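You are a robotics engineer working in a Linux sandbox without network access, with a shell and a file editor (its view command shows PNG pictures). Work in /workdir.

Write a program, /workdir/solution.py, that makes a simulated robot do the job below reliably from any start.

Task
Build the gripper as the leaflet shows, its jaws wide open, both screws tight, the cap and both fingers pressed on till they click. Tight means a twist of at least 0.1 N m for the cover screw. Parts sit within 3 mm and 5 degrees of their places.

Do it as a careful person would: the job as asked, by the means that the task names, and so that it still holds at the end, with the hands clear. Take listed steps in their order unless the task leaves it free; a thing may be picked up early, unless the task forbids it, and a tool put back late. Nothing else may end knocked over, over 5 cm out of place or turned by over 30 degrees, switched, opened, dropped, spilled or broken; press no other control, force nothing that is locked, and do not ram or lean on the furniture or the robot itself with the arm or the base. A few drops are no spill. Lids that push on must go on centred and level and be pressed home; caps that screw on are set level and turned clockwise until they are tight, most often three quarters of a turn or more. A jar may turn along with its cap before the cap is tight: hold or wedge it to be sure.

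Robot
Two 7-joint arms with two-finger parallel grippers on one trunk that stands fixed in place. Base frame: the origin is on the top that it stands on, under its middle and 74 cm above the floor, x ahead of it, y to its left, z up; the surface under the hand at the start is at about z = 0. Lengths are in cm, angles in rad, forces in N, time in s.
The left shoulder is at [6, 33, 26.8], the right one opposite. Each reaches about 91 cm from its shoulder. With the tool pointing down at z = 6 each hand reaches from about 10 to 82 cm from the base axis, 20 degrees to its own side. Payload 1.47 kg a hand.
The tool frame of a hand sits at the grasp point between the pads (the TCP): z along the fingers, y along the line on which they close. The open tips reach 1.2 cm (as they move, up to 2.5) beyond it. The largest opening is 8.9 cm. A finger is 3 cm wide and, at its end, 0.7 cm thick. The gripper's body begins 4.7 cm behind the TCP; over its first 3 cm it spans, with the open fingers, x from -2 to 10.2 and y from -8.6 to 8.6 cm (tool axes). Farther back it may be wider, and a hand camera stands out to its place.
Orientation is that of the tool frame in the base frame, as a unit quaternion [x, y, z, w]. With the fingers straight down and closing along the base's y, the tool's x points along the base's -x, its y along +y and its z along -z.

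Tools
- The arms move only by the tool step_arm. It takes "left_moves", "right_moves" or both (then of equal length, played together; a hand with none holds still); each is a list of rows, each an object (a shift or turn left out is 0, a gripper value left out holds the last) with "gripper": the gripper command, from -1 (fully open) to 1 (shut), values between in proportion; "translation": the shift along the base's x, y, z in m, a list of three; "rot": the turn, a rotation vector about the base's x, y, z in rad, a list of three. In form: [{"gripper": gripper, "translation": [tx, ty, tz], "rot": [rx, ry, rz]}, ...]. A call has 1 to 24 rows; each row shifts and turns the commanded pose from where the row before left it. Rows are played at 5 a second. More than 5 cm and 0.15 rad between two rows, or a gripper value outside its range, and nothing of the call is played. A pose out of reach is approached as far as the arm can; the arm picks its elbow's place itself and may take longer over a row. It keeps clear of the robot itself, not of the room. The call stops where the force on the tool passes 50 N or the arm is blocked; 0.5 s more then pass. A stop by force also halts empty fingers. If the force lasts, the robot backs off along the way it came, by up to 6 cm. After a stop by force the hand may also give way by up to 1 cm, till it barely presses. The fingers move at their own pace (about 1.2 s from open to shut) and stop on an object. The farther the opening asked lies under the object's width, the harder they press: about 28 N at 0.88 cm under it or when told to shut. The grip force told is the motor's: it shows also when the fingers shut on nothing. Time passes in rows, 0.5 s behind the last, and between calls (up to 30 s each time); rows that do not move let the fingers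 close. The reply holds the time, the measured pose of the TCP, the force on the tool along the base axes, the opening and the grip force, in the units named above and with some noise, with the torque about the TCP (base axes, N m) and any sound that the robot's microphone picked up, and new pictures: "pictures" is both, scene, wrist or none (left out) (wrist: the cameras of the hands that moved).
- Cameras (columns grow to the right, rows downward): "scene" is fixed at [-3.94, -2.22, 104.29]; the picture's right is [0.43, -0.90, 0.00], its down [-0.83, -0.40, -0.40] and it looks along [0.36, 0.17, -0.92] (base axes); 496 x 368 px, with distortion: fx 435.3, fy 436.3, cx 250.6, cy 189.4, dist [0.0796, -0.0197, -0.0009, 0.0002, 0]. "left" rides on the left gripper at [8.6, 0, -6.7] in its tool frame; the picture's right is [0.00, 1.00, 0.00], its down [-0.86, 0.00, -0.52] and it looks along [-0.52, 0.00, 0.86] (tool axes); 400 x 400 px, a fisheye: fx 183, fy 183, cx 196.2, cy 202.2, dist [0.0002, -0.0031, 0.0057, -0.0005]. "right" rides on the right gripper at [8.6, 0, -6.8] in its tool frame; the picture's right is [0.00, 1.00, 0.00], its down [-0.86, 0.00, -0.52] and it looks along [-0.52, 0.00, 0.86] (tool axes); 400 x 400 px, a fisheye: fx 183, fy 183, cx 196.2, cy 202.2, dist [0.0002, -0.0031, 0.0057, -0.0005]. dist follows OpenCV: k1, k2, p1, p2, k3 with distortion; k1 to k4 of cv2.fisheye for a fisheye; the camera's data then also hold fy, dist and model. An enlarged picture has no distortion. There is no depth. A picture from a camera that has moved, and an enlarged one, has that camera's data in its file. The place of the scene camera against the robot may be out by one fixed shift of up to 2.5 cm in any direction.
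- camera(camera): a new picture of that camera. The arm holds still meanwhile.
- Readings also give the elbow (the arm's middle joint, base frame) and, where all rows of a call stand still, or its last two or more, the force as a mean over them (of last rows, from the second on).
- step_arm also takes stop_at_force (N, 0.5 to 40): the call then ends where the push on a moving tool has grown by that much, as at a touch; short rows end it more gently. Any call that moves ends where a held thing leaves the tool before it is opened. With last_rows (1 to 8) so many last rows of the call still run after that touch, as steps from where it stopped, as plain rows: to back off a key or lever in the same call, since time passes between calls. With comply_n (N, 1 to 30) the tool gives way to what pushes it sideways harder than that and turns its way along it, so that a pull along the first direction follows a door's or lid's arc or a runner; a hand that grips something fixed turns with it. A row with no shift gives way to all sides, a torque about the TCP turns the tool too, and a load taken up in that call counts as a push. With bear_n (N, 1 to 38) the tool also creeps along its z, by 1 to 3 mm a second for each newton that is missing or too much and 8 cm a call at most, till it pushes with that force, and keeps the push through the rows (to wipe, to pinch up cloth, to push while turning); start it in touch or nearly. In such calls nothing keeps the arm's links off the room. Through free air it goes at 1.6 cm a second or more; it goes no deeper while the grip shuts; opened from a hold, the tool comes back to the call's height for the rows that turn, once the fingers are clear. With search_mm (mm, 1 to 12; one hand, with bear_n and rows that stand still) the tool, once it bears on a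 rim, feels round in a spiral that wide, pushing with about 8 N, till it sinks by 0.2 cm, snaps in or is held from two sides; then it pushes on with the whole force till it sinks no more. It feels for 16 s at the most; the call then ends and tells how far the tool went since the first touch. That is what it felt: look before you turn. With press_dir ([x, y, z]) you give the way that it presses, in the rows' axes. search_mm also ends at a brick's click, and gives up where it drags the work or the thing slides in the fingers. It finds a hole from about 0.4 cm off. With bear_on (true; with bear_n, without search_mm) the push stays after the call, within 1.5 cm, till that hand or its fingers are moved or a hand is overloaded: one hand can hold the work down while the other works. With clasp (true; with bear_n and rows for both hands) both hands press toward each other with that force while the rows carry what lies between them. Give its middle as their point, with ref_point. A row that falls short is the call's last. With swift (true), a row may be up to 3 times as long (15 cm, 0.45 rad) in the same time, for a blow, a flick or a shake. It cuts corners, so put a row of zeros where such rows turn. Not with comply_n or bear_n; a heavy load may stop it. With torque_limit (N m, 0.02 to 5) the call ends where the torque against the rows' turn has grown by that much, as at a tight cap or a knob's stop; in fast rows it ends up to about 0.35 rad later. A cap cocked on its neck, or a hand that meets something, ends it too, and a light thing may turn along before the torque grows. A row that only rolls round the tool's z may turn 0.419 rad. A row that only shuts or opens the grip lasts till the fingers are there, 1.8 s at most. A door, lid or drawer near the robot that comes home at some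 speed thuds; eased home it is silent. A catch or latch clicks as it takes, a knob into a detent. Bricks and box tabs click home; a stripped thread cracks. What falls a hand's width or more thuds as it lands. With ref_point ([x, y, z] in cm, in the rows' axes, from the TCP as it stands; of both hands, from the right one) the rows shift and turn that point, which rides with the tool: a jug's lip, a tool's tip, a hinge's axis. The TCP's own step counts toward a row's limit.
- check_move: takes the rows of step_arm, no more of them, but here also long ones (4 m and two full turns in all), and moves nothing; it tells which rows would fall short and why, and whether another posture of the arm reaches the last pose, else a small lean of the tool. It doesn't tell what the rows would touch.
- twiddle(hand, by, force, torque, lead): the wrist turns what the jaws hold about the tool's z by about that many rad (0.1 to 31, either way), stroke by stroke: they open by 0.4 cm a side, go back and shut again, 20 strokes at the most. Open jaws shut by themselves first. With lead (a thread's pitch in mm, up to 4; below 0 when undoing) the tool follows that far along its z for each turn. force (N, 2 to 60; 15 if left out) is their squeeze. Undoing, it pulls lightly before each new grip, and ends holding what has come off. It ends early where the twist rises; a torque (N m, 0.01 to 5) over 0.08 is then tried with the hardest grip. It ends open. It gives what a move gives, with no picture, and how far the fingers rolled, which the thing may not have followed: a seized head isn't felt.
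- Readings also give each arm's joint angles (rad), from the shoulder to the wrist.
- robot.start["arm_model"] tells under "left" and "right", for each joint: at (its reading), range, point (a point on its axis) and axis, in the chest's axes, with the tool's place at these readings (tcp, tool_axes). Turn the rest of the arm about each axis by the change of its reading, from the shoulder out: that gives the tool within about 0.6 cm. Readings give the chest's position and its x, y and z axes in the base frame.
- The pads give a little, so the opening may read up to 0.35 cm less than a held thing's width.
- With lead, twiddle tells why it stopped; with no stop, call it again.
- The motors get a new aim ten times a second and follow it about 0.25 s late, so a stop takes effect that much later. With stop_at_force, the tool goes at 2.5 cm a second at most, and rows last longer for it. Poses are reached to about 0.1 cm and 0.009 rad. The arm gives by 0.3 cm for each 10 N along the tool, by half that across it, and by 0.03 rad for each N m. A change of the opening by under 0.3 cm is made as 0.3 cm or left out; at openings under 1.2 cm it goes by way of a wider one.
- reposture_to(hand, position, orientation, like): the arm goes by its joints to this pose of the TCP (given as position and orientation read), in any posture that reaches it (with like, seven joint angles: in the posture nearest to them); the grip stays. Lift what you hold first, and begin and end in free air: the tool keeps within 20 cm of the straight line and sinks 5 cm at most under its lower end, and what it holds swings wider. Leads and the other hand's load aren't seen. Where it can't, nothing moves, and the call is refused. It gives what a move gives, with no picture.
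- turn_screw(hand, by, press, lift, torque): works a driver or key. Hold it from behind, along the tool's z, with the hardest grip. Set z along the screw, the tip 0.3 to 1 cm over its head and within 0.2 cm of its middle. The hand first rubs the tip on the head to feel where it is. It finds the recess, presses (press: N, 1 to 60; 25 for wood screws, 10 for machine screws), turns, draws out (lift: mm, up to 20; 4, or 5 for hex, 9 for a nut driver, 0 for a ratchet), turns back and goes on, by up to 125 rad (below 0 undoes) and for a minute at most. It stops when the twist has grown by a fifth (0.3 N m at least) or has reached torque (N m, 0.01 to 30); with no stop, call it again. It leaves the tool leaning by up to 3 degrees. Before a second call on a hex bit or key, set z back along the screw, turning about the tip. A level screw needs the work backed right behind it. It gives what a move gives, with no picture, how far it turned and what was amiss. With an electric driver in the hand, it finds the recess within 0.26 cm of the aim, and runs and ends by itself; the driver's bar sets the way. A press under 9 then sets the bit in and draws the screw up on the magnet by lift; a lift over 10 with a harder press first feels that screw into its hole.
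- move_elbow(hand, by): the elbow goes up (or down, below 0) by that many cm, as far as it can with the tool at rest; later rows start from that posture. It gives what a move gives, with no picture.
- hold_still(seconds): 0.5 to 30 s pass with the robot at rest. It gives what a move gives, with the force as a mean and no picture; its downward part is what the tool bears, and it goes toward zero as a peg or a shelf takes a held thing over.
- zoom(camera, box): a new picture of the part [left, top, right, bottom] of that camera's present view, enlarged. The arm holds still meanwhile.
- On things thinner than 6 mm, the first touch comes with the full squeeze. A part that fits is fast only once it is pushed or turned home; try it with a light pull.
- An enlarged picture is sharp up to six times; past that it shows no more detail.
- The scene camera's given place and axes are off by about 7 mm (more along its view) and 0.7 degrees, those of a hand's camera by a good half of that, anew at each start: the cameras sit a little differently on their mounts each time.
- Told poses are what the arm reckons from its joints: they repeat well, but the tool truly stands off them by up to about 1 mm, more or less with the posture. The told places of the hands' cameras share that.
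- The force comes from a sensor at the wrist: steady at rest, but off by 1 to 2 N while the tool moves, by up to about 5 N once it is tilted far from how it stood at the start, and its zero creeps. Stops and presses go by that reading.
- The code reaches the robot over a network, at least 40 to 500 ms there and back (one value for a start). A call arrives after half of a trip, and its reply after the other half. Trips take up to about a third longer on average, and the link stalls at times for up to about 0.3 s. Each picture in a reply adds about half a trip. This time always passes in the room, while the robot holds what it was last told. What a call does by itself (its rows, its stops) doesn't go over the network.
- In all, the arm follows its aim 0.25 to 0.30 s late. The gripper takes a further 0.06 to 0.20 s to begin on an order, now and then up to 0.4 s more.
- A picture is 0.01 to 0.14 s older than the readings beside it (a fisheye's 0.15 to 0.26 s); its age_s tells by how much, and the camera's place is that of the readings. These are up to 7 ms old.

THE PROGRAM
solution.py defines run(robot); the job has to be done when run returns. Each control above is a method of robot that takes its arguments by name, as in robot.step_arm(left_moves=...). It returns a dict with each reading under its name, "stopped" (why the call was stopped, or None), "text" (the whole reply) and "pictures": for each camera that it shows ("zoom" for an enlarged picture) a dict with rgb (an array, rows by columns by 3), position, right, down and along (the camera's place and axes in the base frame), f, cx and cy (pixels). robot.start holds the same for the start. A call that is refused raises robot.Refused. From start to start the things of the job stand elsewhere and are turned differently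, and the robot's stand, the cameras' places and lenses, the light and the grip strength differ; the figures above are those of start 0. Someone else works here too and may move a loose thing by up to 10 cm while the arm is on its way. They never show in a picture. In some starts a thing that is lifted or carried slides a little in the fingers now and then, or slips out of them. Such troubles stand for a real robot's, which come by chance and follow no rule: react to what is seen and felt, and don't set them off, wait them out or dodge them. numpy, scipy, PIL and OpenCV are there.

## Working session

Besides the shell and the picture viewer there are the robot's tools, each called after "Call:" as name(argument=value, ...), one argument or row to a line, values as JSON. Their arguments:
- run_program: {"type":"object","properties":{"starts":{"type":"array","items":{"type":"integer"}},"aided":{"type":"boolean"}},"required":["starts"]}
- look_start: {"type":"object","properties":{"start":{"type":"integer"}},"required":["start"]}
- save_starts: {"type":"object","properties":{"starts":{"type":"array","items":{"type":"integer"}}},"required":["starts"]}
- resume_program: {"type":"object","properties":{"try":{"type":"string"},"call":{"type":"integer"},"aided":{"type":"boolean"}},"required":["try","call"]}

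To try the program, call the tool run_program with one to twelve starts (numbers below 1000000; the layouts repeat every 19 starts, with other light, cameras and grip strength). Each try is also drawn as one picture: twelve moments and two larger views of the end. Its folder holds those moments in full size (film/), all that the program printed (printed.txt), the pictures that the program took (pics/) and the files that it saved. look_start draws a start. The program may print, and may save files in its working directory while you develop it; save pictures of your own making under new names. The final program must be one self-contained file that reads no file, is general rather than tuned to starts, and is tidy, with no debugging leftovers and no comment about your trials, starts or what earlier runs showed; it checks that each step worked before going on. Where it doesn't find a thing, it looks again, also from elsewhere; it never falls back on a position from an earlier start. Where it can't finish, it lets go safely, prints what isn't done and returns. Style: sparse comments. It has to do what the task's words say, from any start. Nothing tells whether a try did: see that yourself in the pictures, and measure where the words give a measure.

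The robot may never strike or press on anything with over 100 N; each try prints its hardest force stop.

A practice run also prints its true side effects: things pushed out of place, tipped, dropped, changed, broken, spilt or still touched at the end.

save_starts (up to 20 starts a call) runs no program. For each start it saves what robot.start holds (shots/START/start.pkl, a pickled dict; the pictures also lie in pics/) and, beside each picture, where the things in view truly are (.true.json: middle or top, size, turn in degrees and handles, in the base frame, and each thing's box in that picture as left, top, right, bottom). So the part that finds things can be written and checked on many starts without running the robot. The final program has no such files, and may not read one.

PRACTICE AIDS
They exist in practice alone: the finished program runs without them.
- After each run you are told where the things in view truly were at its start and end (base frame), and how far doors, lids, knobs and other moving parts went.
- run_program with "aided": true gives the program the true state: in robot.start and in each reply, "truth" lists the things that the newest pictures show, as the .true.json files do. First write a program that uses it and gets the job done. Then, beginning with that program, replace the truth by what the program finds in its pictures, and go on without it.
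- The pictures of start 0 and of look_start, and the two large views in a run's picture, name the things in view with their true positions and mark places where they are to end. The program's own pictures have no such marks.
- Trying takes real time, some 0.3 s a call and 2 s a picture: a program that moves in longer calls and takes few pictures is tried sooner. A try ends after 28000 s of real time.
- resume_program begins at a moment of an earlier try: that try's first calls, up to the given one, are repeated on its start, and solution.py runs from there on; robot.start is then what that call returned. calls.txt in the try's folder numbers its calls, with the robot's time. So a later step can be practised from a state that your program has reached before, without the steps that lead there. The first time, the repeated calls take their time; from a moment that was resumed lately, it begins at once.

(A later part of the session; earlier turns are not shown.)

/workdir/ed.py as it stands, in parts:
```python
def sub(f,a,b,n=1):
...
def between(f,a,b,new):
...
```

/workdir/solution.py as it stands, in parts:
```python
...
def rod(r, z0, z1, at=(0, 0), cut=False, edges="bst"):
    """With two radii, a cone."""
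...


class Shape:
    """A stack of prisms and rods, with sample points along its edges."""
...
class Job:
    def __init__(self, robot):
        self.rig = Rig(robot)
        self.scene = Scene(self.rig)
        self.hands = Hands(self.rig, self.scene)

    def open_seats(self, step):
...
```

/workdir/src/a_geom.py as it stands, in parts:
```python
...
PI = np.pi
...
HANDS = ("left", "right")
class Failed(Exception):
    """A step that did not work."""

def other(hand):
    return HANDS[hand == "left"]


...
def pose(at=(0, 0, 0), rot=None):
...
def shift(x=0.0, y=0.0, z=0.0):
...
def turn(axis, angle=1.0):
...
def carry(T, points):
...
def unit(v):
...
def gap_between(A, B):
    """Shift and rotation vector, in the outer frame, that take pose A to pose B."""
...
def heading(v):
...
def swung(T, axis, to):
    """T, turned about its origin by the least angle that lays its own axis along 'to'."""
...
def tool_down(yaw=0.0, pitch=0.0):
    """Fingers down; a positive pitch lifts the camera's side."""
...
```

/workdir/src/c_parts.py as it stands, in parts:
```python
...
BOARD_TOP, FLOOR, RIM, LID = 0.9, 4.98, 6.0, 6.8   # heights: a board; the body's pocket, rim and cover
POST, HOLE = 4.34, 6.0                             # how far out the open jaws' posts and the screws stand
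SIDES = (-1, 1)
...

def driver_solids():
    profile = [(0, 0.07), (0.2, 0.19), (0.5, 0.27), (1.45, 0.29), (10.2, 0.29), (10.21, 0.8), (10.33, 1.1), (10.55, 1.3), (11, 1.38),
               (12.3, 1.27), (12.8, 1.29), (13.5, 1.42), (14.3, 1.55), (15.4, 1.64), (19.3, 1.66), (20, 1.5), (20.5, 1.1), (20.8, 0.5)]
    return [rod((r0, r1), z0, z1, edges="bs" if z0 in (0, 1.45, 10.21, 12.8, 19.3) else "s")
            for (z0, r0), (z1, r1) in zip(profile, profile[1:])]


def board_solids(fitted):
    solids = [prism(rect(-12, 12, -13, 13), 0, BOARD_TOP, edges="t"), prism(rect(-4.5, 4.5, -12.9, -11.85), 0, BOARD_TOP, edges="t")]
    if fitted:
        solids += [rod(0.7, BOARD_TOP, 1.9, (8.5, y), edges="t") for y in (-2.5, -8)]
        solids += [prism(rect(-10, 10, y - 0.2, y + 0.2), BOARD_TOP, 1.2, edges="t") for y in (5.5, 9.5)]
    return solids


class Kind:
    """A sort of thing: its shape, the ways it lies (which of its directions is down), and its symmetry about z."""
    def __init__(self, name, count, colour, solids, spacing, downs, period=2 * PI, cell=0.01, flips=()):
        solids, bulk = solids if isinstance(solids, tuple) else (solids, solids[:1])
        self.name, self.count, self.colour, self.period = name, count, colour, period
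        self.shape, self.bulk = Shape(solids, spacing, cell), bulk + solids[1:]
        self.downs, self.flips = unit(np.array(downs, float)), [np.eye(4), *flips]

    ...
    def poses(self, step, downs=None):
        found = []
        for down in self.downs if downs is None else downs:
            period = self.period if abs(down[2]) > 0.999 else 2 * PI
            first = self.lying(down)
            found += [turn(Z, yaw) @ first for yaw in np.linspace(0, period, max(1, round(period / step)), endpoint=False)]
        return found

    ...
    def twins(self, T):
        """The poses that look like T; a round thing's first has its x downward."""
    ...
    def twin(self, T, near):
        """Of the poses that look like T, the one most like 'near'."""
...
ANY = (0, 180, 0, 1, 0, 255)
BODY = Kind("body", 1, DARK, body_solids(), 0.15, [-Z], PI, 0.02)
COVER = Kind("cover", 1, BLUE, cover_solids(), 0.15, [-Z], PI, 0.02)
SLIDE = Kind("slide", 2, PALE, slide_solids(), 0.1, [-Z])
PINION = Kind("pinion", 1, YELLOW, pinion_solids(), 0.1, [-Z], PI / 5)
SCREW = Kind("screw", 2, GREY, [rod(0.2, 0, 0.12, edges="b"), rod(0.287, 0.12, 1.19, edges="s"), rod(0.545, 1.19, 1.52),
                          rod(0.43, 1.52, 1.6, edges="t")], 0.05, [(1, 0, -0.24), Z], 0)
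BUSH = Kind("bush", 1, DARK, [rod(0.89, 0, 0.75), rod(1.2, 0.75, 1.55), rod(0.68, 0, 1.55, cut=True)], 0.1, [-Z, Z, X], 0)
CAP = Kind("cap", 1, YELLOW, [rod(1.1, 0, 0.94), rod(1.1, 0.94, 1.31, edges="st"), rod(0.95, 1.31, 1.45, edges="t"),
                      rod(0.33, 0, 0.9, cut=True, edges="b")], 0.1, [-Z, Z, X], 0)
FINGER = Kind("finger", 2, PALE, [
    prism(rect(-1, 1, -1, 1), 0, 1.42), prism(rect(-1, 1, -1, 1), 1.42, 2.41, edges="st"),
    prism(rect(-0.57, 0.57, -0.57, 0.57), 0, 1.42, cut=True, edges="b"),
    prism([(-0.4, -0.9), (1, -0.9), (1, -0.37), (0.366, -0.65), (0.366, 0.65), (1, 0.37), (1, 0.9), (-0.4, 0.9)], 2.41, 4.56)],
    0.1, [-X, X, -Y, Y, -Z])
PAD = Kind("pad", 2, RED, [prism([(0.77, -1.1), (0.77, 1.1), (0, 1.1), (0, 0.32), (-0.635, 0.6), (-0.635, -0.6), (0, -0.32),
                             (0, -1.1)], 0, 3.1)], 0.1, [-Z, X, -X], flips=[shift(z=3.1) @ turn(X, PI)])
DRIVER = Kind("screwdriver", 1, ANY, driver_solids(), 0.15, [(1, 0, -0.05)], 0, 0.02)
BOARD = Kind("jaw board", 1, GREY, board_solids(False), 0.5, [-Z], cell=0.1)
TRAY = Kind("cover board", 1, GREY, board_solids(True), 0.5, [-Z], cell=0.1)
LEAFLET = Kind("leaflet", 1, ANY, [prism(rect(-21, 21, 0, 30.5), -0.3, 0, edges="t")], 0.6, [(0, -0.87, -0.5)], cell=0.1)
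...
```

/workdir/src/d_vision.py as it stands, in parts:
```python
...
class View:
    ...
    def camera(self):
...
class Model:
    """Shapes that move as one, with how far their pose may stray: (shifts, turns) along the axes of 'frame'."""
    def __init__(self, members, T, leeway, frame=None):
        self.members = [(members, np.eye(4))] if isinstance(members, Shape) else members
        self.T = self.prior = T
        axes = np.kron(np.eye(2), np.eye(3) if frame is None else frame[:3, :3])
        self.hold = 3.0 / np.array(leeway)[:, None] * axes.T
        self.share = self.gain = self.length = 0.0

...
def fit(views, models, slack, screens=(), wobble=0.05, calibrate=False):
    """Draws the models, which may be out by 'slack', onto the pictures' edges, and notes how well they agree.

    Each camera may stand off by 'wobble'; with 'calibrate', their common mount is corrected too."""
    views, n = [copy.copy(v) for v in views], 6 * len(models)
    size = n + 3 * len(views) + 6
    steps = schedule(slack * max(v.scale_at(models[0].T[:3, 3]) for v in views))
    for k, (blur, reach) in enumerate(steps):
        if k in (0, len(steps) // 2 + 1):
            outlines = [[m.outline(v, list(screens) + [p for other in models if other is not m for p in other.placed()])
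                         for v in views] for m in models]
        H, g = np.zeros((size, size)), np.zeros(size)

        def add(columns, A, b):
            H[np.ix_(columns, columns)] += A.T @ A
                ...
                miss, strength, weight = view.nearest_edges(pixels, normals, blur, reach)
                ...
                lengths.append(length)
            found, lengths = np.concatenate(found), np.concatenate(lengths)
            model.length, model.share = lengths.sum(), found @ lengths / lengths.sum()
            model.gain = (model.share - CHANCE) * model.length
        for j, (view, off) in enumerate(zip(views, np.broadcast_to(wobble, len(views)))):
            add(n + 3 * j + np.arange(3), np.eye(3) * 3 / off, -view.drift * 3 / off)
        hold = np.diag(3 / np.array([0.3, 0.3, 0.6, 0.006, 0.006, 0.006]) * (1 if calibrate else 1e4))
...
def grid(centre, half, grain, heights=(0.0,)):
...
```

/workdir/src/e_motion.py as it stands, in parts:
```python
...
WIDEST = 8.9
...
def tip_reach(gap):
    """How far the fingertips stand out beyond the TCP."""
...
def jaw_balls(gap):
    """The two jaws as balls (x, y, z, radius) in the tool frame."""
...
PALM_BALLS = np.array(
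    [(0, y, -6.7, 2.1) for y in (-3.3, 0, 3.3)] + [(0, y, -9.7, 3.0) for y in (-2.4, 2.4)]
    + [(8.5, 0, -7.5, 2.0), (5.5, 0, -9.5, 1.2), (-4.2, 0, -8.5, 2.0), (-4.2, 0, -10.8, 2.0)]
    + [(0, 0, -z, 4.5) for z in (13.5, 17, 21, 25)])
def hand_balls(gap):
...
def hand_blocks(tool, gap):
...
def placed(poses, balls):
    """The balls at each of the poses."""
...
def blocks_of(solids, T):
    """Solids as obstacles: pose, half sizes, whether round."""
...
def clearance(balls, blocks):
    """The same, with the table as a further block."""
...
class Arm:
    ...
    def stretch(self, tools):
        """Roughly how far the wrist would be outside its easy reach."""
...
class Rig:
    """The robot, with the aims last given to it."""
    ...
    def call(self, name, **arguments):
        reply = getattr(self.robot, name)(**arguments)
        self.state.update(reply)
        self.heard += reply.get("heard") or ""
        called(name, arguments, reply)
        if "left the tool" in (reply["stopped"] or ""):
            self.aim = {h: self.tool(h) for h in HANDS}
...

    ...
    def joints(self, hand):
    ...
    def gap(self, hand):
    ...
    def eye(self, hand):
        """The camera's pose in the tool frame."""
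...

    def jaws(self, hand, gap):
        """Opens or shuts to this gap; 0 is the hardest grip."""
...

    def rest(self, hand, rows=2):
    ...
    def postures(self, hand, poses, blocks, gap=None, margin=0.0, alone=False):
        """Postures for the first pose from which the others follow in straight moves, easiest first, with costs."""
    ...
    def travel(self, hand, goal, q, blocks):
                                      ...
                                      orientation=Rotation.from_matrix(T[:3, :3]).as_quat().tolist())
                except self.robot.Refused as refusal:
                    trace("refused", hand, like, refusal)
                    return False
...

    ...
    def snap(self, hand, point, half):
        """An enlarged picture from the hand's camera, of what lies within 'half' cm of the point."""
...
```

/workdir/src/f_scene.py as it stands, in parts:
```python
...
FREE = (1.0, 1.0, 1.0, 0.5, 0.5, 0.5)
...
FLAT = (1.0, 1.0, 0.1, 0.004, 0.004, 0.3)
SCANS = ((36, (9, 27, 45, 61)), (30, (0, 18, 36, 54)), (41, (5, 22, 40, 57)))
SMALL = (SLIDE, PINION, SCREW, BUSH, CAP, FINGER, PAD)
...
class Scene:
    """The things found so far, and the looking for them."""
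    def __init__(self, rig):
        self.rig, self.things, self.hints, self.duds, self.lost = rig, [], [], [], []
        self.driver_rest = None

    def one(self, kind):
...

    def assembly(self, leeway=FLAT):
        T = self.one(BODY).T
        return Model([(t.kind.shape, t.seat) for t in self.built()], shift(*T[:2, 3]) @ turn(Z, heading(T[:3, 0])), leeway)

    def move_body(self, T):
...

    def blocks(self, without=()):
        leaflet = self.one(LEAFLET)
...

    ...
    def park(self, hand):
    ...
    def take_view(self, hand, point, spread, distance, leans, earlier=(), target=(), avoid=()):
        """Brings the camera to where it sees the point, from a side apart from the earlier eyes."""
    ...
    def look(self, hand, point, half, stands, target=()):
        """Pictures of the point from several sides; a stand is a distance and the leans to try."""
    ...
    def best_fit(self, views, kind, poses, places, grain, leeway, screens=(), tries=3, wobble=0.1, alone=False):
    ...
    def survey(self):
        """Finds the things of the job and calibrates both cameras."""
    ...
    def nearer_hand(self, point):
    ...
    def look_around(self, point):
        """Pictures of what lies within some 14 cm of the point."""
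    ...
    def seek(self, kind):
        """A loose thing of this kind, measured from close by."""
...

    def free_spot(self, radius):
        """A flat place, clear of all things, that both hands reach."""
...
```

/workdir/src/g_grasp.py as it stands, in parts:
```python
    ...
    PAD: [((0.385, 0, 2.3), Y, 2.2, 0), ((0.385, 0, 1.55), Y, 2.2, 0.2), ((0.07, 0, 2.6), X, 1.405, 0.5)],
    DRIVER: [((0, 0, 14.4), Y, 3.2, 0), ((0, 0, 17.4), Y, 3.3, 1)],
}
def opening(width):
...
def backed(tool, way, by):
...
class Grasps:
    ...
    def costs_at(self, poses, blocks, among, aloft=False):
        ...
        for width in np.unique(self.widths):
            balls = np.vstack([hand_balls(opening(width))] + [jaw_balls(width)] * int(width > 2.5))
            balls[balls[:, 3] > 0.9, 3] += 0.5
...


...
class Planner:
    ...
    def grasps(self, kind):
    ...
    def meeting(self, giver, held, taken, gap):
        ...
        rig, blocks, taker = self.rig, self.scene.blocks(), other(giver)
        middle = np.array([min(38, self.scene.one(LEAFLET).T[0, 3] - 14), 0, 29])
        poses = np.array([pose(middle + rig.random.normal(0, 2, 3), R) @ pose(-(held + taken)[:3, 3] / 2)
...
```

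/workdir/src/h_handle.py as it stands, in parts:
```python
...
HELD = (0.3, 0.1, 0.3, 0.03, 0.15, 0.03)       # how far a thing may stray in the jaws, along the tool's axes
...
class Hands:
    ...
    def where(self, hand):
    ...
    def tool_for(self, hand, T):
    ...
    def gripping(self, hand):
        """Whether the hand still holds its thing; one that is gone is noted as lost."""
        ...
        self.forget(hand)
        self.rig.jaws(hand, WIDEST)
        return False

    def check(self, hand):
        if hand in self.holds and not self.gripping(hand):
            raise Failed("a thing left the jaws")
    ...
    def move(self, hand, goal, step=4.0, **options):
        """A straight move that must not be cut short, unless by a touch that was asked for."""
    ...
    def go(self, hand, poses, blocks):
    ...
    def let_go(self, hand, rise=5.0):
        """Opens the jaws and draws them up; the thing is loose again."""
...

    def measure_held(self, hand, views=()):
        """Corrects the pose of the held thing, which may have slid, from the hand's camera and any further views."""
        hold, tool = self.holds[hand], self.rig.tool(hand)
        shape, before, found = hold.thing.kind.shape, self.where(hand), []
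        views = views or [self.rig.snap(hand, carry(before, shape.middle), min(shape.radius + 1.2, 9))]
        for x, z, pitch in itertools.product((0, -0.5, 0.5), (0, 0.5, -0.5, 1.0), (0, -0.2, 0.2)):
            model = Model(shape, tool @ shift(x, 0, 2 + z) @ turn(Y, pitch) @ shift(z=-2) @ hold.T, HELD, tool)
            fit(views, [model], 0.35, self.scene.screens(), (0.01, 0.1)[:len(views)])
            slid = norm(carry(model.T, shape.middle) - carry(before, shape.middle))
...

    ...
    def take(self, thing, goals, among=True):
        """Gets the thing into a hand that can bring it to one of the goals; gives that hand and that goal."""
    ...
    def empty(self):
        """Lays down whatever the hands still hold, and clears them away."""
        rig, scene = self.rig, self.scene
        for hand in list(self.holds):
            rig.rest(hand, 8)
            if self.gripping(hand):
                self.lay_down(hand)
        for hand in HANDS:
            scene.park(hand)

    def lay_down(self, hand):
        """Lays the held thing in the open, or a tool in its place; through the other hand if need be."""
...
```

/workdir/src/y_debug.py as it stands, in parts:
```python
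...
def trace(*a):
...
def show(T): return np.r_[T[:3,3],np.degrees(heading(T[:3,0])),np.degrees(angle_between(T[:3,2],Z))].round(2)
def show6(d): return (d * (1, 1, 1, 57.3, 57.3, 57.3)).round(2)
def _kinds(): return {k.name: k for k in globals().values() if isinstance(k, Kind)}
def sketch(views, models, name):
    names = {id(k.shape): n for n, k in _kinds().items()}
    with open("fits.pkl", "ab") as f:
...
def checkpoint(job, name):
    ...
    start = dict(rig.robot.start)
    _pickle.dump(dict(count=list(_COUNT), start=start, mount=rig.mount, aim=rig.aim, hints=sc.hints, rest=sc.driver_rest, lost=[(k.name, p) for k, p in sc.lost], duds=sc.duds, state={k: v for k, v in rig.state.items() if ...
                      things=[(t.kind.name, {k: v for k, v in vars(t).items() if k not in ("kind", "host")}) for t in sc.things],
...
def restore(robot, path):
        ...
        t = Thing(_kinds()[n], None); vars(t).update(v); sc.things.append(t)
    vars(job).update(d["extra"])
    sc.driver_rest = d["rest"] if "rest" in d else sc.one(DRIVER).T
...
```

View /workdir/v/a.png

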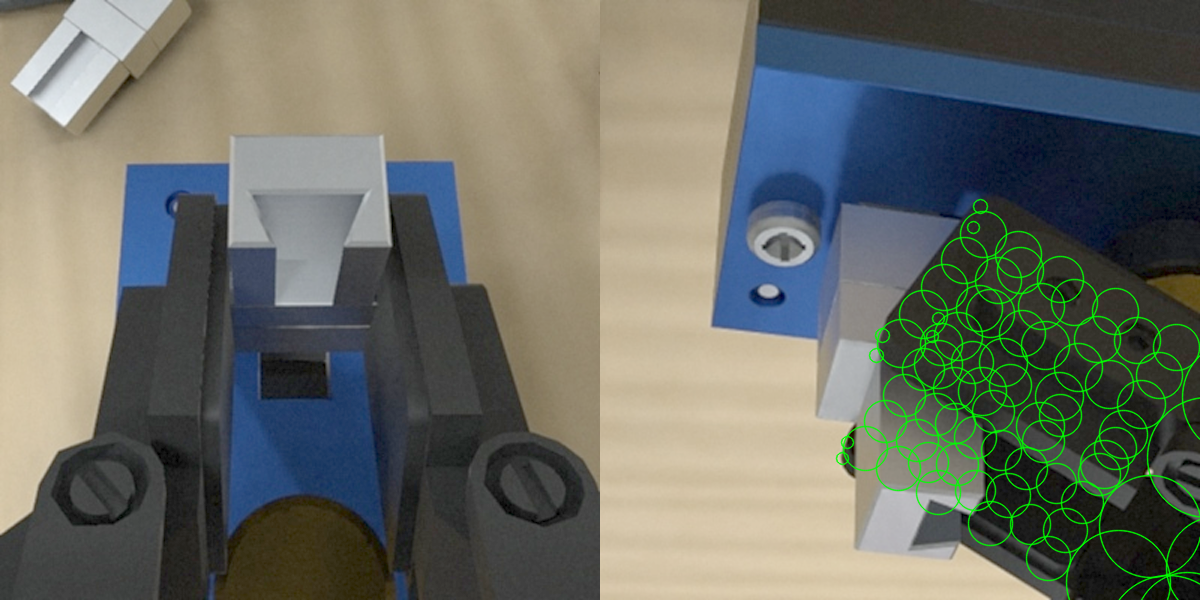

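```bash
cd /workdir && cp -r src src_bak2
python3 - <<'E'
from ed import *
# fit: drift prior at entry value, shares per view
sub('d_vision.py',"    size = n + 3 * len(views) + 6\n","    size, drifts = n + 3 * len(views) + 6, [v.drift for v in views]\n")
sub('d_vision.py',"-view.drift * 3 / off)","(drifts[j] - view.drift) * 3 / off)")
sub('d_vision.py',"""            found, lengths = np.concatenate(found), np.concatenate(lengths)
""","""            model.least = min([f @ l / l.sum() for f, l in zip(found, lengths) if l.sum() > 1.5], default=0)
            found, lengths = np.concatenate(found), np.concatenate(lengths)
""")
sub('d_vision.py',"self.share = self.gain = self.length = 0.0","self.share = self.least = self.gain = self.length = 0.0")
# driver
between('c_parts.py',"def driver_solids():","def board_solids",'''def driver_solids(edged):
    profile = [(0, 0.07), (0.2, 0.19), (0.5, 0.27), (1.45, 0.29), (10.25, 0.29), (10.26, 0.8), (10.38, 1.08), (10.6, 1.25),
               (11, 1.33), (12.3, 1.23), (12.9, 1.25), (13.5, 1.37), (14.3, 1.5), (15.4, 1.58), (19.3, 1.6), (20, 1.45),
               (20.5, 1.1), (20.8, 0.5)]
    return [rod((r0, r1), z0, z1, edges="" if z0 > edged else "bs" if z0 in (0, 1.45, 10.26, 12.9, 19.3) else "s")
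            for (z0, r0), (z1, r1) in zip(profile, profile[1:])]


''')
sub('c_parts.py',"""DRIVER = Kind("screwdriver", 1, ANY, driver_solids(), 0.15, [(1, 0, -0.05)], 0, 0.02)
""","""DRIVER = Kind("screwdriver", 1, ANY, driver_solids(21), 0.15, [(1, 0, -0.05)], 0, 0.02)
DRIVER.held = Shape(driver_solids(10.3), 0.08, 0.02)   # the handle is not round: only the shaft tells the pose well
""")
sub('c_parts.py',"""        self.downs, self.flips = unit""","""        self.held = self.shape
        self.downs, self.flips = unit""")
sub('y_debug.py',"names = {id(k.shape): n for n, k in _kinds().items()}","names = {id(s): n for n, k in _kinds().items() for s in (k.shape, k.held)}")
sub('g_grasp.py',"DRIVER: [((0, 0, 14.4), Y, 3.2, 0), ((0, 0, 17.4), Y, 3.3, 1)]","DRIVER: [((0, 0, 14.4), Y, 3.18, 0), ((0, 0, 17.4), Y, 3.18, 1)]")
sub('g_grasp.py',"balls = np.vstack([hand_balls(opening(width))] + [jaw_balls(width)] * int(width > 2.5))","balls = np.vstack([hand_balls(opening(width)), jaw_balls(width)])")
sub('h_handle.py',"""    def measure_held(self, hand, views=()):
        \"\"\"Corrects the pose of the held thing, which may have slid, from the hand's camera and any further views.\"\"\"""","""    def measure_held(self, hand):
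        \"\"\"Corrects the pose of the held thing, which may have slid, from the hand's own camera.\"\"\"""")
sub('h_handle.py',"hold.thing.kind.shape, self.where(hand), []\n        views = views or [","hold.thing.kind.held, self.where(hand), []\n        views = [")
sub('h_handle.py',"self.scene.screens(), (0.01, 0.1)[:len(views)])","self.scene.screens(), 0.01)")
# meeting: low, beside the body
between('g_grasp.py',"        middle = np.array([min(38","        found = []\n        for T in poses[np.argsort(-ease)",'''        places = rig.random.uniform((26, -14, 14), (min(42, self.scene.one(LEAFLET).T[0, 3] - 14), 14, 31), (2000, 3))
        poses = np.array([pose(p, R) for p, R in zip(places, Rotation.random(len(places), 1).as_matrix())])
        poses = poses @ pose(-(held + taken)[:3, 3] / 2)
        ease = -0.02 * places[:, 2] - 0.04 * np.maximum(0, 14 - norm((places - self.scene.one(BODY).middle)[:, :2], axis=1))
        for hand, grasp in ((giver, held), (taker, taken)):
            tools, arm = poses @ grasp, rig.arms[hand]
            ease += (tools[:, :3, 2] * unit(unit(places - arm.points[0]) - 0.7 * Z)).sum(1) - arm.stretch(tools)
            ease -= 10 * (clearance(placed(tools, np.vstack([PALM_BALLS, (0, 0, 0, 7)])), blocks) < 3.9)
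''')
sub('e_motion.py','''        reply = getattr(self.robot, name)(**arguments)
''','''        try:
            reply = getattr(self.robot, name)(**arguments)
        except self.robot.Refused as refusal:
            raise Refusal(refusal) from None
''')
sub('e_motion.py',"except self.robot.Refused as refusal:\n                    trace","except Refusal as refusal:\n                    trace")
sub('a_geom.py','''

def other(hand):''','''

class Refusal(Failed):
    """A call that the robot would not play."""


def other(hand):''')
sub('e_motion.py','''    def jaws(self, hand, gap):''','''    def feel_in(self, hand, force):
        """Bears down and feels round for the way in."""
        reply = self.call("step_arm", **{hand + "_moves": [{}] * 3}, bear_n=force, search_mm=2, press_dir=[0, 0, -1])
        self.aim[hand] = self.tool(hand)
        return reply

    def jaws(self, hand, gap):''')
sub('f_scene.py','''    def blocks(self, without=()):''','''    def jaw(self, member):
        """The built parts that slide as one with this one."""
        return [t for t in self.built() if t.kind in (SLIDE, FINGER, PAD) and t.seat[0, 3] * member.seat[0, 3] > 0]

    def measure_jaw(self, views, member, slack, screens=()):
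        """Corrects where a jaw stands on the body; tells whether it was seen."""
        riders, body = self.jaw(member), self.one(BODY).T
        model = Model([(t.kind.shape, inv(member.seat) @ t.seat) for t in riders], member.T, SLIDING, body)
        for reach in (slack, 0.08):
            fit(views, [model], reach, self.screens(riders) + list(screens), 0.001)
        trace("  jaw", show6(gap_between(member.seat, inv(body) @ model.T)), model.share, model.length)
        for thing, (_, T) in zip(riders, model.placed()) if model.share > 0.5 else ():
            thing.T, thing.seat = T, inv(body) @ T
        return model.share > 0.5

    def blocks(self, without=()):''')
sub('f_scene.py',"SCANS = (","SLIDING = (0.4, 0.05, 0.03, 0.005, 0.005, 0.02)\nSCANS = (")
sub('f_scene.py','''    def free_spot(self, radius):''','''    def find_body_again(self):
        """Measures the body anew, with what is built on it; it may have been moved."""
        body, top = self.one(BODY), next((t for t in self.built() if t.kind is COVER), self.one(BODY))
        views = self.look_around(body.middle)
        poses = [turn(Z, heading(body.T[:3, 0]) + a) @ top.seat for a in np.arange(-16, 16) * PI / 32]
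        if views:
            model = self.best_fit(views, top.kind, poses, grid(body.middle, 13, 0.4), 0.4, FLAT)
            if model.share > 0.45:
                self.move_body(model.T @ inv(top.seat))
        whole = self.assembly()
        views = self.look(self.nearer_hand(body.middle), body.middle + 2 * Z, 9, [(24, 0.3, 0.6), (22, 0.8, 0.5)], self.built())
        for slack in (0.6, 0.1) if views else ():
            fit(views, [whole], slack)
        trace("body again", show(whole.T), whole.share)
        if whole.share < 0.5:
            raise Failed("the body is not found")
        self.move_body(whole.T)
        self.body_astray = False

    def free_spot(self, radius):''')
sub('f_scene.py',"        self.driver_rest = None\n","        self.driver_rest, self.body_astray = None, False\n")
E
cat > src/i_job.py <<'E'

# ---------------------------------------------------------------- the job

# A step: the part, what it goes on, its places there, how high above them it starts to go in, and the push for that.
Step = collections.namedtuple("Step", "kind host seats entry force")
HALF_TURNS = (np.eye(4), turn(Z, PI))
STEPS = [
    Step(SLIDE, BODY, [R @ shift(-POST, 0, FLOOR) for R in HALF_TURNS], 1.1, 4),
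    Step(PINION, BODY, [shift(z=FLOOR)], 3.9, 4),
    Step(COVER, BODY, [shift(z=RIM)], 2.3, 6),
    Step(SCREW, BODY, [R @ shift(HOLE, 0, 6.18) for R in HALF_TURNS], 0.62, 3),
    Step(BUSH, BODY, [shift(z=6.08)], 1.45, 6),
    Step(CAP, BODY, [shift(z=7.77)], 1.03, 15),
    Step(FINGER, SLIDE, [shift(z=1.98)], 1.42, 8),
    Step(PAD, FINGER, [shift(1.03, 0, 2.41)], 2.15, 5),
]
CLICKING = (CAP, FINGER)
SCREW_HOME, PITCH_RADIUS = 5.51, 1.25


class Gauge:
    """The cameras' watch over a held thing and the built part that it goes on."""

    def __init__(self, hands, hand, host):
        self.rig, self.scene, self.hands, self.hand, self.host = hands.rig, hands.scene, hands, hand, host
        self.drifts = {hand: np.zeros(3)}

    def bring_observer(self, point, leans, apart_from, avoid):
        if self.scene.take_view(other(self.hand), point, 0.45, 23, leans, apart_from, avoid=avoid):
            self.drifts[other(self.hand)] = np.zeros(3)

    def fit(self, point, half, model, slack):
        """Fits the model and the assembly in new pictures."""
        views, whole = [self.rig.snap(h, point, half) for h in self.drifts], self.scene.assembly()
        for view, drift in zip(views, self.drifts.values()):
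            view.drift = drift
        for reach in (slack, 0.08):
            views = fit(views, [model, whole], reach, wobble=(0.01, 0.25)[:len(views)])
        sketch(views, [model, whole], "compare")
        trace("  body", show6(gap_between(whole.prior, whole.T)), whole.share, whole.least, "drift", views[-1].drift)
        if whole.share < 0.5:
            self.scene.body_astray = True
            raise Failed("the body is not where it was")
        self.scene.move_body(whole.T)
        self.drifts = {h: view.drift for h, view in zip(self.drifts, views)}
        return views

    def compare(self, point, half, slack):
        """Corrects the poses of the held thing and of its host."""
        hold, tool, screens = self.hands.holds[self.hand], self.rig.tool(self.hand), self.scene.screens()
        held = Model(hold.thing.kind.held, tool @ hold.T, HELD, tool)
        views = self.fit(point, half, held, slack)
        self.hands.check(self.hand)
        if len(views) > 1 and (held.least < 0.62 or slack > 0.35):
            ray = unit(held.T[:3, 3] - views[0].camera[:3, 3])
            tries = [Model(hold.thing.kind.held, shift(*ray * d) @ held.T, HELD, tool) for d in (0, -0.35, 0.35, -0.7, 0.7, -1.1, 1.1)]
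            for model in tries:
                fit(views, [model], 0.2, screens, 0.001)
            trace("  along", np.array([m.gain for m in tries]))
            held = max(tries, key=lambda m: m.gain + 0.02 * m.length * (m is tries[0]))
        trace("compare", show6(gap_between(hold.T, inv(tool) @ held.T)), held.share, held.least, held.length)
        if held.share < 0.45:
            raise Failed(f"the {hold.thing.kind.name} has shifted in the jaws")
        hold.T = inv(tool) @ held.T
        if self.host.kind in (SLIDE, FINGER):
            self.scene.measure_jaw(views, self.host, slack, held.placed())
        return views


class Job:
    def __init__(self, robot):
        self.rig = Rig(robot)
        self.scene = Scene(self.rig)
        self.hands = Hands(self.rig, self.scene)

    def open_seats(self, step):
        """The places of this step that are still empty, as (host, seat)."""
        built = self.scene.built()
        taken = [t.middle for t in built if t.kind is step.kind]
        return [(host, seat) for host in built if host.kind is step.host for seat in step.seats
                if all(norm(carry(host.T @ seat, step.kind.shape.middle) - p) > 2 for p in taken)]

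    def loose(self, kind):
        """The built parts of this kind that are still to be pressed or screwed home."""
        return [t for t in self.scene.built() if t.kind is kind and kind in (SCREW, *CLICKING) and not t.fast]

    def shortfalls(self):
        """How far each slide stands in from wide open."""
        return [POST - abs(t.seat[0, 3]) for t in self.scene.built() if t.kind is SLIDE]

    # ---- putting parts in

    def build_in(self, step):
        kind, thing, seats = step.kind, self.scene.seek(step.kind), self.open_seats(step)
        mesh = turn(Z, np.mean(self.shortfalls()) / PITCH_RADIUS if kind is PINION else 0)
        hand, goal = self.hands.take(thing, [T for host, seat in seats for T in kind.twins(host.T @ seat @ mesh)])
        host = min(seats, key=lambda s: norm(carry(s[0].T @ s[1], kind.shape.middle) - carry(goal, kind.shape.middle)))[0]
        gauge, seat = Gauge(self.hands, hand, host), inv(host.T) @ goal
        self.insert(gauge, step, seat)
        clicked = "snap" in self.rig.heard
        self.verify(gauge, self.hands.let_go(hand), seat)
        thing.fast = clicked
        self.scene.park(other(hand))

    def insert(self, gauge, step, seat):
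        rig, hands, hand, host, kind = self.rig, self.hands, gauge.hand, gauge.host, step.kind

        def tool_at(height, twist=0.0):
            goal = host.T @ shift(z=height) @ seat @ turn(Z, twist)
            return hands.tool_for(hand, goal if kind.period else kind.twin(goal, hands.where(hand)))

        def mouth():
            return carry(host.T, np.r_[seat[:2, 3], step.seats[0][2, 3] + step.entry])

        def left():
            return (rig.tool(hand) - tool_at(0))[2, 3]

        near, enough = max(3.0, kind.shape.radius + 1.5), min(0.4, step.entry - 0.35)
        first = hands.tool_for(hand, host.T @ seat)
        hands.go(hand, [backed(first, Z, step.entry + 4), first], self.scene.blocks())
        hands.measure_held(hand)
        views = gauge.compare((mouth() + self.scene.one(BODY).T[:3, 3] + 6 * Z) / 2, 9, 0.5)
        hands.move(hand, tool_at(step.entry + 1.5), 0.8)
        gauge.bring_observer(mouth() + 0.7 * Z, (1.1, 0.95, 0.8), [views[0].camera[:3, 3]],
                             hand_blocks(tool_at(0), rig.gap(hand) + 1) + hand_blocks(tool_at(6), rig.gap(hand)))
        gauge.compare(mouth(), max(near, 6.5), 0.5)
        for twist in (0, 0.09, -0.09, 0.2) if kind is PINION else (0, 0, 0):
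            hands.move(hand, tool_at(step.entry + 0.35, twist), 0.2)
            gauge.compare(mouth(), near, 0.3)
            hands.move(hand, tool_at(step.entry + 0.12, twist), 0.1)
            rig.heard = ""
            hands.move(hand, tool_at(-0.6 * (kind is CAP), twist), 0.1, stop_at_force=step.force)
            trace("  descent", "left", left(), show6(gap_between(rig.tool(hand), tool_at(0))), rig.force(hand))
            if enough < left() and (kind is not PINION or left() > 1.3):
                rig.feel_in(hand, max(8, step.force))
                hands.check(hand)
                trace("  felt", "left", left(), show6(gap_between(rig.tool(hand), tool_at(0))), rig.force(hand))
            if left() < enough or "snap" in rig.heard:
                return
            sketch([rig.snap(h, mouth(), near) for h in HANDS], [Model(kind.shape, hands.where(hand), FREE), self.scene.assembly()], "stuck")
            hands.move(hand, backed(rig.aim[hand], Z, step.entry + 0.8 - left()), 0.3)
        raise Failed(f"the {kind.name} does not go in")

    def verify(self, gauge, thing, seat):
        """Notes the part as built in, if it is seen to sit in its place."""
        scene, kind = self.scene, thing.kind
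        part = Model(kind.shape, gauge.host.T @ seat, (0.3, 0.3, 0.3, 0.1, 0.1, 0.1))
        gauge.fit(thing.middle, max(4.5, kind.shape.radius + 1.5), part, 0.4)
        wanted, thing.T = gauge.host.seat @ seat, part.T
        found = kind.twin(inv(scene.one(BODY).T) @ part.T, wanted)
        off = gap_between(wanted @ pose(kind.shape.middle), found @ pose(kind.shape.middle))
        trace("verify", kind.name, show6(off), part.share, part.least, "body", show(scene.one(BODY).T))
        if part.share < 0.5 or norm(off[:2]) > 0.25 or abs(off[2]) > 0.3 or norm(off[3:5 if kind is PINION else 6]) > 0.08:
            raise Failed(f"the {kind.name} does not sit in its place")
        thing.seat = swung(found @ pose(kind.shape.middle), Z, wanted[:3, 2]) @ pose(-kind.shape.middle)
        scene.move_body(scene.one(BODY).T)

    # ---- pressing

    def stand_over(self, point, yaws, drop):
        """Brings a hand, shut, 4 cm above the point, with room to sink by 'drop'; gives that hand and its pose there."""
        rig, scene = self.rig, self.scene
        ranked = []
        for hand, yaw in itertools.product(HANDS, yaws):
            tool = shift(*point + (4 + tip_reach(0)) * Z) @ tool_down(yaw)
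            ranked += [(cost, hand, tool) for cost, _ in rig.postures(hand, [tool, backed(tool, Z, -drop)], scene.blocks(), 0, alone=True)[:1]]
        if not ranked:
            raise Failed("no hand reaches the gripper")
        _, hand, tool = min(ranked, key=lambda r: r[0])
        scene.park(other(hand))
        rig.jaws(hand, 0)
        self.hands.go(hand, [tool, backed(tool, Z, -drop)], scene.blocks())
        return hand, tool

    def press_home(self, thing):
        """Presses on a part with the shut jaws until it clicks."""
        rig, scene, hands, step = self.rig, self.scene, self.hands, next(s for s in STEPS if s.kind is thing.kind)
        home = step.seats[0][2, 3] + FLOOR * (step.host is SLIDE)
        top = np.array([0.1 * (thing.kind is FINGER), 0, thing.kind.shape.high[2]])
        hand, tool = self.stand_over(carry(thing.T, top), heading(thing.T[:3, 0]) + np.arange(4) * PI / 2, 5)
        Gauge(hands, hand, thing).fit(thing.middle, 8, Model(thing.kind.shape, shift(z=-50), FLAT), 0.5)
        tool[:3, 3], rig.heard = carry(thing.T, top) + tip_reach(0) * Z, ""
        hands.move(hand, backed(tool, Z, 0.6), 0.8)
        for force in (28, 38):
            if "snap" not in rig.heard:
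                hands.move(hand, backed(tool, Z, -1.8), 0.1, stop_at_force=force)
                trace("  press", force, (rig.tool(hand) - tool)[:3, 3], rig.force(hand), rig.heard)
        hands.move(hand, backed(tool, Z, 5), 1.0)
        if "snap" not in rig.heard:
            rig.jaws(hand, WIDEST)
            scene.measure_seat(hand, thing)
            if thing.seat[2, 3] > home + 0.06:
                raise Failed(f"the {thing.kind.name} does not click home")
        thing.fast, thing.seat[2, 3] = True, home

    def spread_jaws(self):
        """Pushes the finger of the slide that stands in farther out to its stop."""
        scene, hands = self.scene, self.hands
        pad = min((t for t in scene.built() if t.kind is PAD), key=lambda t: abs(t.seat[0, 3]))
        out = unit((pad.middle - scene.one(BODY).middle) * (1, 1, 0))
        hand, tool = self.stand_over(pad.middle + 1.55 * Z - 1.9 * out, heading(out) + PI / 2 * np.array(SIDES), 6)
        tool = backed(tool, Z, -5.5)
        hands.move(hand, tool, 0.4, stop_at_force=4)
        hands.move(hand, backed(tool, out, 1.0 + max(self.shortfalls())), 0.08, stop_at_force=5)
        hands.move(hand, tool, 0.3)
        hands.move(hand, backed(tool, Z, 7), 1.0)
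        self.measure_jaws()

    def measure_jaws(self):
        scene, body = self.scene, self.scene.one(BODY)
        hand, whole = scene.nearer_hand(body.middle), scene.assembly()
        scene.park(other(hand))
        self.rig.jaws(hand, WIDEST)
        views = scene.look(hand, body.T[:3, 3] + 8 * Z, 8.5, [(24, 0.3, 0.6), (22, 0.8, 0.5), (22, 0.8, 0.5)], scene.built())
        for slack in (0.5, 0.1) if views else ():
            views = fit(views, [whole], slack)
        scene.body_astray = whole.share < 0.5
        if scene.body_astray:
            raise Failed("the body is not where it was")
        scene.move_body(whole.T)
        for slide in [t for t in scene.built() if t.kind is SLIDE]:
            if not any(scene.measure_jaw(views, slide, slack) for slack in (0.5, 1.2)):
                raise Failed("a jaw is not seen")
        sketch(views, [scene.assembly()], "final")
        trace("jaws", self.shortfalls())

    # ---- the screws

    def tighten(self):
        hands, driver, poses = self.hands, self.scene.seek(DRIVER), self.hands.planner.grasps(DRIVER).poses
        behind = (poses[:, 2, 2] < -0.999) & (np.abs(poses[:, 0, 3]) < 0.1) & (poses[:, 2, 3] > 18)
        hand, _ = hands.take(driver, DRIVER.twins(self.loose(SCREW)[0].T @ shift(z=2.2))[::3], behind)
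        for screw in self.loose(SCREW):
            self.drive(Gauge(hands, hand, screw))
        hands.lay_down(hand)

    def drive(self, gauge):
        rig, scene, hands, hand, screw = self.rig, self.scene, self.hands, gauge.hand, gauge.host
        hold = hands.holds[hand]

        def head():
            return carry(screw.T, SCREW.shape.high * Z)

        def tool_at(height, yaw):
            return shift(*head() + height * Z - carry(tool_down(yaw), hold.T[:3, 3])) @ tool_down(yaw)

        yaw = min(np.arange(24) * PI / 12,
                  key=lambda a: min([c + abs(q[6]) for c, q in rig.postures(hand, [tool_at(1, a)], scene.blocks())] + [99]))
        hands.go(hand, [tool_at(5, yaw), tool_at(0, yaw)], scene.blocks())
        hands.measure_held(hand)
        gauge.compare(head() + 3 * Z, 10, 0.5)
        hands.move(hand, tool_at(3, yaw), 0.8)
        gauge.bring_observer(head() + 0.2 * Z, (1.2, 1.05, 0.9), [head() + side * rig.tool(hand)[:3, 0] + 0.5 * Z for side in SIDES],
                             blocks_of([rod(11, 22, 60), rod(7, 18, 22)], shift(*head())))
        gauge.compare(head() + 4 * Z, 10, 0.6)
        stalls = 0
        for _ in range(10):
            if norm(hold.T[:2, 3]) > 1.4:
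                raise Failed("the screwdriver sits askew in the jaws")
            hands.move(hand, tool_at(1.0, yaw), 0.3)
            gauge.compare(head() + 2 * Z, 5, 0.5)
            hands.move(hand, tool_at(0.5, yaw), 0.15)
            hands.move(hand, tool_at(-1.5, yaw), 0.1, stop_at_force=2)
            sunk = (tool_at(-0.15, yaw) - rig.tool(hand))[2, 3]
            hold.T = shift(z=-sunk) @ hold.T
            hands.move(hand, tool_at(0.7, yaw), 0.3)
            gauge.compare(head() + 2 * Z, 5, 0.3)
            hands.move(hand, tool_at(0.55, yaw), 0.1)
            trace("driver in tool", show(hold.T), "sunk", sunk, "q7", rig.joints(hand)[6])
            roll = rig.joints(hand)[6]
            reply = rig.call("turn_screw", hand=hand, by=60, press=10, lift=4, torque=0.2)
            rig.aim[hand], roll = rig.tool(hand), rig.joints(hand)[6] - roll
            hands.move(hand, backed(rig.aim[hand], Z, 0.8), 0.4)
            for part in (0.67, 0.33, 0):
                hands.move(hand, tool_at(1.5, yaw - part * roll), 1.5)
            self.measure_screw(gauge.compare(head() + 2 * Z, 5, 0.6), screw, [(DRIVER.shape, hands.where(hand))])
            stalls = stalls * (abs(reply.get("turned") or 0) < 2) + 1 if "twist" in (reply["stopped"] or "") else 0
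            if stalls > 1 and screw.seat[2, 3] < SCREW_HOME + 0.2:
                screw.fast = True
                hands.move(hand, backed(rig.aim[hand], Z, 3), 1.0)
                scene.park(other(hand))
                return
        raise Failed("a screw does not get tight")

    def measure_screw(self, views, screw, screens):
        body = self.scene.one(BODY).T
        tries = [Model(SCREW.shape, body @ shift(*screw.seat[:2, 3], SCREW_HOME + z), (0.02, 0.02, 0.2, 0.01, 0.01, 0.01))
                 for z in (0, 0.17, 0.34, 0.5)]
        for model in tries:
            fit(views, [model], 0.1, self.scene.screens([screw]) + screens, 0.001)
        screw.T = max(tries, key=lambda m: m.share).T
        screw.seat = inv(body) @ screw.T
        trace("screw", show(screw.seat), np.array([m.share for m in tries]))

    # ---- the whole

    def next_task(self):
        """What is to be done next, as its description and its doing; or None."""
        for step in STEPS:
            loose = self.loose(step.kind)
            if loose and step.kind in CLICKING:
                return f"pressing a {step.kind.name} home", lambda: self.press_home(loose[0])
            if self.open_seats(step):
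                return f"putting a {step.kind.name} in", lambda: self.build_in(step)
            if loose:
                return "tightening the screws", self.tighten
        if not self.checked:
            return "checking the jaws", self.check_jaws
        return None

    def check_jaws(self):
        self.measure_jaws()
        if max(self.shortfalls()) > 0.13:
            self.spread_jaws()
        if max(self.shortfalls()) > 0.2:
            raise Failed("the jaws are not wide open")
        self.checked = True

    def work(self):
        failures = collections.Counter()
        while task := self.next_task():
            try:
                self.hands.empty()
                if self.scene.body_astray:
                    self.scene.find_body_again()
                checkpoint(self, task[0].split()[2 if " a " in task[0] else 0])
                task[1]()
            except Failed as why:
                trace("RETRY", why)
                failures[task[0]] += 1
                if failures[task[0]] > 6:
                    raise
E
python3 - <<'E'
from ed import *
sub('i_job.py',"        self.hands = Hands(self.rig, self.scene)\n","        self.hands, self.checked = Hands(self.rig, self.scene), False\n")
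sub('i_job.py',"""        Gauge(hands, hand, thing).fit(thing.middle, 8, Model(thing.kind.shape, shift(z=-50), FLAT), 0.5)
""","""        Gauge(hands, hand, thing).fit(thing.middle, 8, [], 0.5)
""")
sub('i_job.py','''    def fit(self, point, half, model, slack):
        """Fits the model and the assembly in new pictures."""''','''    def fit(self, point, half, models, slack):
        """Fits the models and the assembly in new pictures."""''')
sub('i_job.py',"views = fit(views, [model, whole], reach,","views = fit(views, models + [whole], reach,")
sub('i_job.py','sketch(views, [model, whole], "compare")','sketch(views, models + [whole], "compare")')
sub('i_job.py',"self.fit(point, half, held, slack)","self.fit(point, half, [held], slack)")
sub('i_job.py',"kind.shape.radius + 1.5), part, 0.4)","kind.shape.radius + 1.5), [part], 0.4)")
sub('i_job.py','''            rig.jaws(hand, WIDEST)
            scene.measure_seat(hand, thing)
            if thing.seat[2, 3] > home + 0.06:
                raise Failed(f"the {thing.kind.name} does not click home")
''','''            rig.jaws(hand, WIDEST)
            views = scene.look(hand, thing.middle, 5, [(18, 1.0, 0.8, 0.6)] * 2, scene.built())
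            if not views or self.measure_height(scene.register(views), thing, home + np.arange(4) * 0.1) > home + 0.06:
                raise Failed(f"the {thing.kind.name} does not click home")
''')
between('i_job.py',"    def measure_screw(","    # ---- the whole","")
sub('i_job.py','''    # ---- pressing
''','''    def measure_height(self, views, thing, guesses, screens=()):
        """Corrects how high a built part sits, and gives that height."""
        body = self.scene.one(BODY).T
        tries = [Model(thing.kind.shape, body @ shift(z=z - thing.seat[2, 3]) @ thing.seat, (0.02, 0.02, 0.2, 0.01, 0.01, 0.01)) for z in guesses]
        for model in tries:
            fit(views, [model], 0.1, self.scene.screens([thing]) + list(screens), 0.001)
        thing.T = max(tries, key=lambda m: m.share).T
        thing.seat = inv(body) @ thing.T
        trace("height", show(thing.seat), np.array([m.share for m in tries]))
        return thing.seat[2, 3]

    # ---- pressing
''')
sub('i_job.py','''            self.measure_screw(gauge.compare(head() + 2 * Z, 5, 0.6), screw, [(DRIVER.shape, hands.where(hand))])
''','''            views = gauge.compare(head() + 2 * Z, 5, 0.6)
            height = self.measure_height(views, screw, SCREW_HOME + np.arange(4) * 0.17, [(DRIVER.shape, hands.where(hand))])
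''')
sub('i_job.py',"if stalls > 1 and screw.seat[2, 3] < SCREW_HOME + 0.2:","if stalls > 1 and height < SCREW_HOME + 0.2:")
between('i_job.py',"        hand, whole = scene.nearer_hand(body.middle)","        for slide in [t for",'''        hand = scene.nearer_hand(body.middle)
        scene.park(other(hand))
        self.rig.jaws(hand, WIDEST)
        stands = [(24, 0.3, 0.6), (22, 0.8, 0.5), (22, 0.8, 0.5)]
        views = scene.register(scene.look(hand, body.T[:3, 3] + 8 * Z, 8.5, stands, scene.built()))
''')
between('i_job.py',"        views, whole = [self.rig.snap(h, point, half)","        self.drifts = {h: view.drift",'''        views = [self.rig.snap(h, point, half) for h in self.drifts]
        for view, drift in zip(views, self.drifts.values()):
            view.drift = drift
        views = self.scene.register(views, models, slack, (0.01, 0.25)[:len(views)])
''')
between('f_scene.py',"        whole = self.assembly()\n        views = self.look(self.nearer_hand(body.middle)","    def free_spot",'''        self.register(self.look(self.nearer_hand(body.middle), body.middle + 2 * Z, 9, [(24, 0.3, 0.6), (22, 0.8, 0.5)], self.built()))

''')
sub('f_scene.py','''    def jaw(self, member):''','''    def register(self, views, models=(), slack=0.6, wobble=0.05):
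        """Corrects the pose of the assembly from the pictures, fitting the other models along with it."""
        whole = self.assembly()
        for reach in (slack, 0.08) if views else ():
            views = fit(views, [*models, whole], reach, wobble=wobble)
        sketch(views, [*models, whole], "compare")
        trace("  body", show6(gap_between(whole.prior, whole.T)), whole.share, whole.least, "drift", views and views[-1].drift)
        self.body_astray = whole.share < 0.5
        if self.body_astray:
            raise Failed("the body is not where it was")
        self.move_body(whole.T)
        return views

    def jaw(self, member):''')
sub('f_scene.py',"def assembly(self, leeway=FLAT):","def assembly(self):")
sub('f_scene.py',"heading(T[:3, 0])), leeway)","heading(T[:3, 0])), FLAT)")
sub('h_handle.py','''        """Lays down whatever the hands still hold, and clears them away."""
        rig, scene = self.rig, self.scene
        for hand in list(self.holds):
            rig.rest(hand, 8)
            if self.gripping(hand):
                self.lay_down(hand)
        for hand in HANDS:
            scene.park(hand)
''','''        """Lays down whatever the hands still hold."""
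        for hand in list(self.holds):
            self.rig.rest(hand, 8)
            if self.gripping(hand):
                self.lay_down(hand)
''')
E
cat > src/j_run.py <<'E'

    def undone(self):
        if self.scene.driver_rest is None:
            return ["everything"]
        missing = {step.kind.name: step.kind.count - sum(t.kind is step.kind for t in self.scene.built()) for step in STEPS}
        return ([f"{count} x {name} not built in" for name, count in missing.items() if count]
                + [f"a {t.kind.name} not made fast" for step in STEPS for t in self.loose(step.kind)]
                + ["jaws not seen to be wide open"] * (not self.checked))

    def withdraw(self):
        """Lets go of what is held and takes both hands away."""
        for action in (self.hands.empty, self.hands.empty, lambda: self.scene.park("left"), lambda: self.scene.park("right")):
            try:
                action()
            except Failed as why:
                print("While withdrawing:", why)


def run(robot):
    job = Job(robot)
    try:
        job.scene.survey()
        job.work()
    except Failed as why:
        print("Stopped:", why)
    job.withdraw()
    print("Not done: " + "; ".join(job.undone()) if job.undone() else "The gripper is built.")
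E
cat > res.sh <<'E'
#!/bin/bash
# res.sh RUN checkpoint [python statement] : builds a solution.py that resumes there
cd /workdir
cat > xr.py <<F
def run(robot):
    job = restore(robot, "/workdir/runs/$1/check_$2.pkl")
    try:
        ${3:-job.work()}
    except Failed as e:
        trace("FAILED", e); print(e)
    job.withdraw(); checkpoint(job, "end"); print(job.undone())
F
./build.sh xr.py; grep "checkpoint $2" runs/$1/trace.txt | tail -1
E
sed -i 's/    vars(job).update(d\["extra"\])/    vars(job).update(d["extra"]); sc.body_astray = d.get("astray", False)/; s/hints=sc.hints,/hints=sc.hints, astray=sc.body_astray,/' src/y_debug.py
./build.sh && python3 -m pyflakes solution.py 2>/dev/null | head
```

```text
(no output)
```

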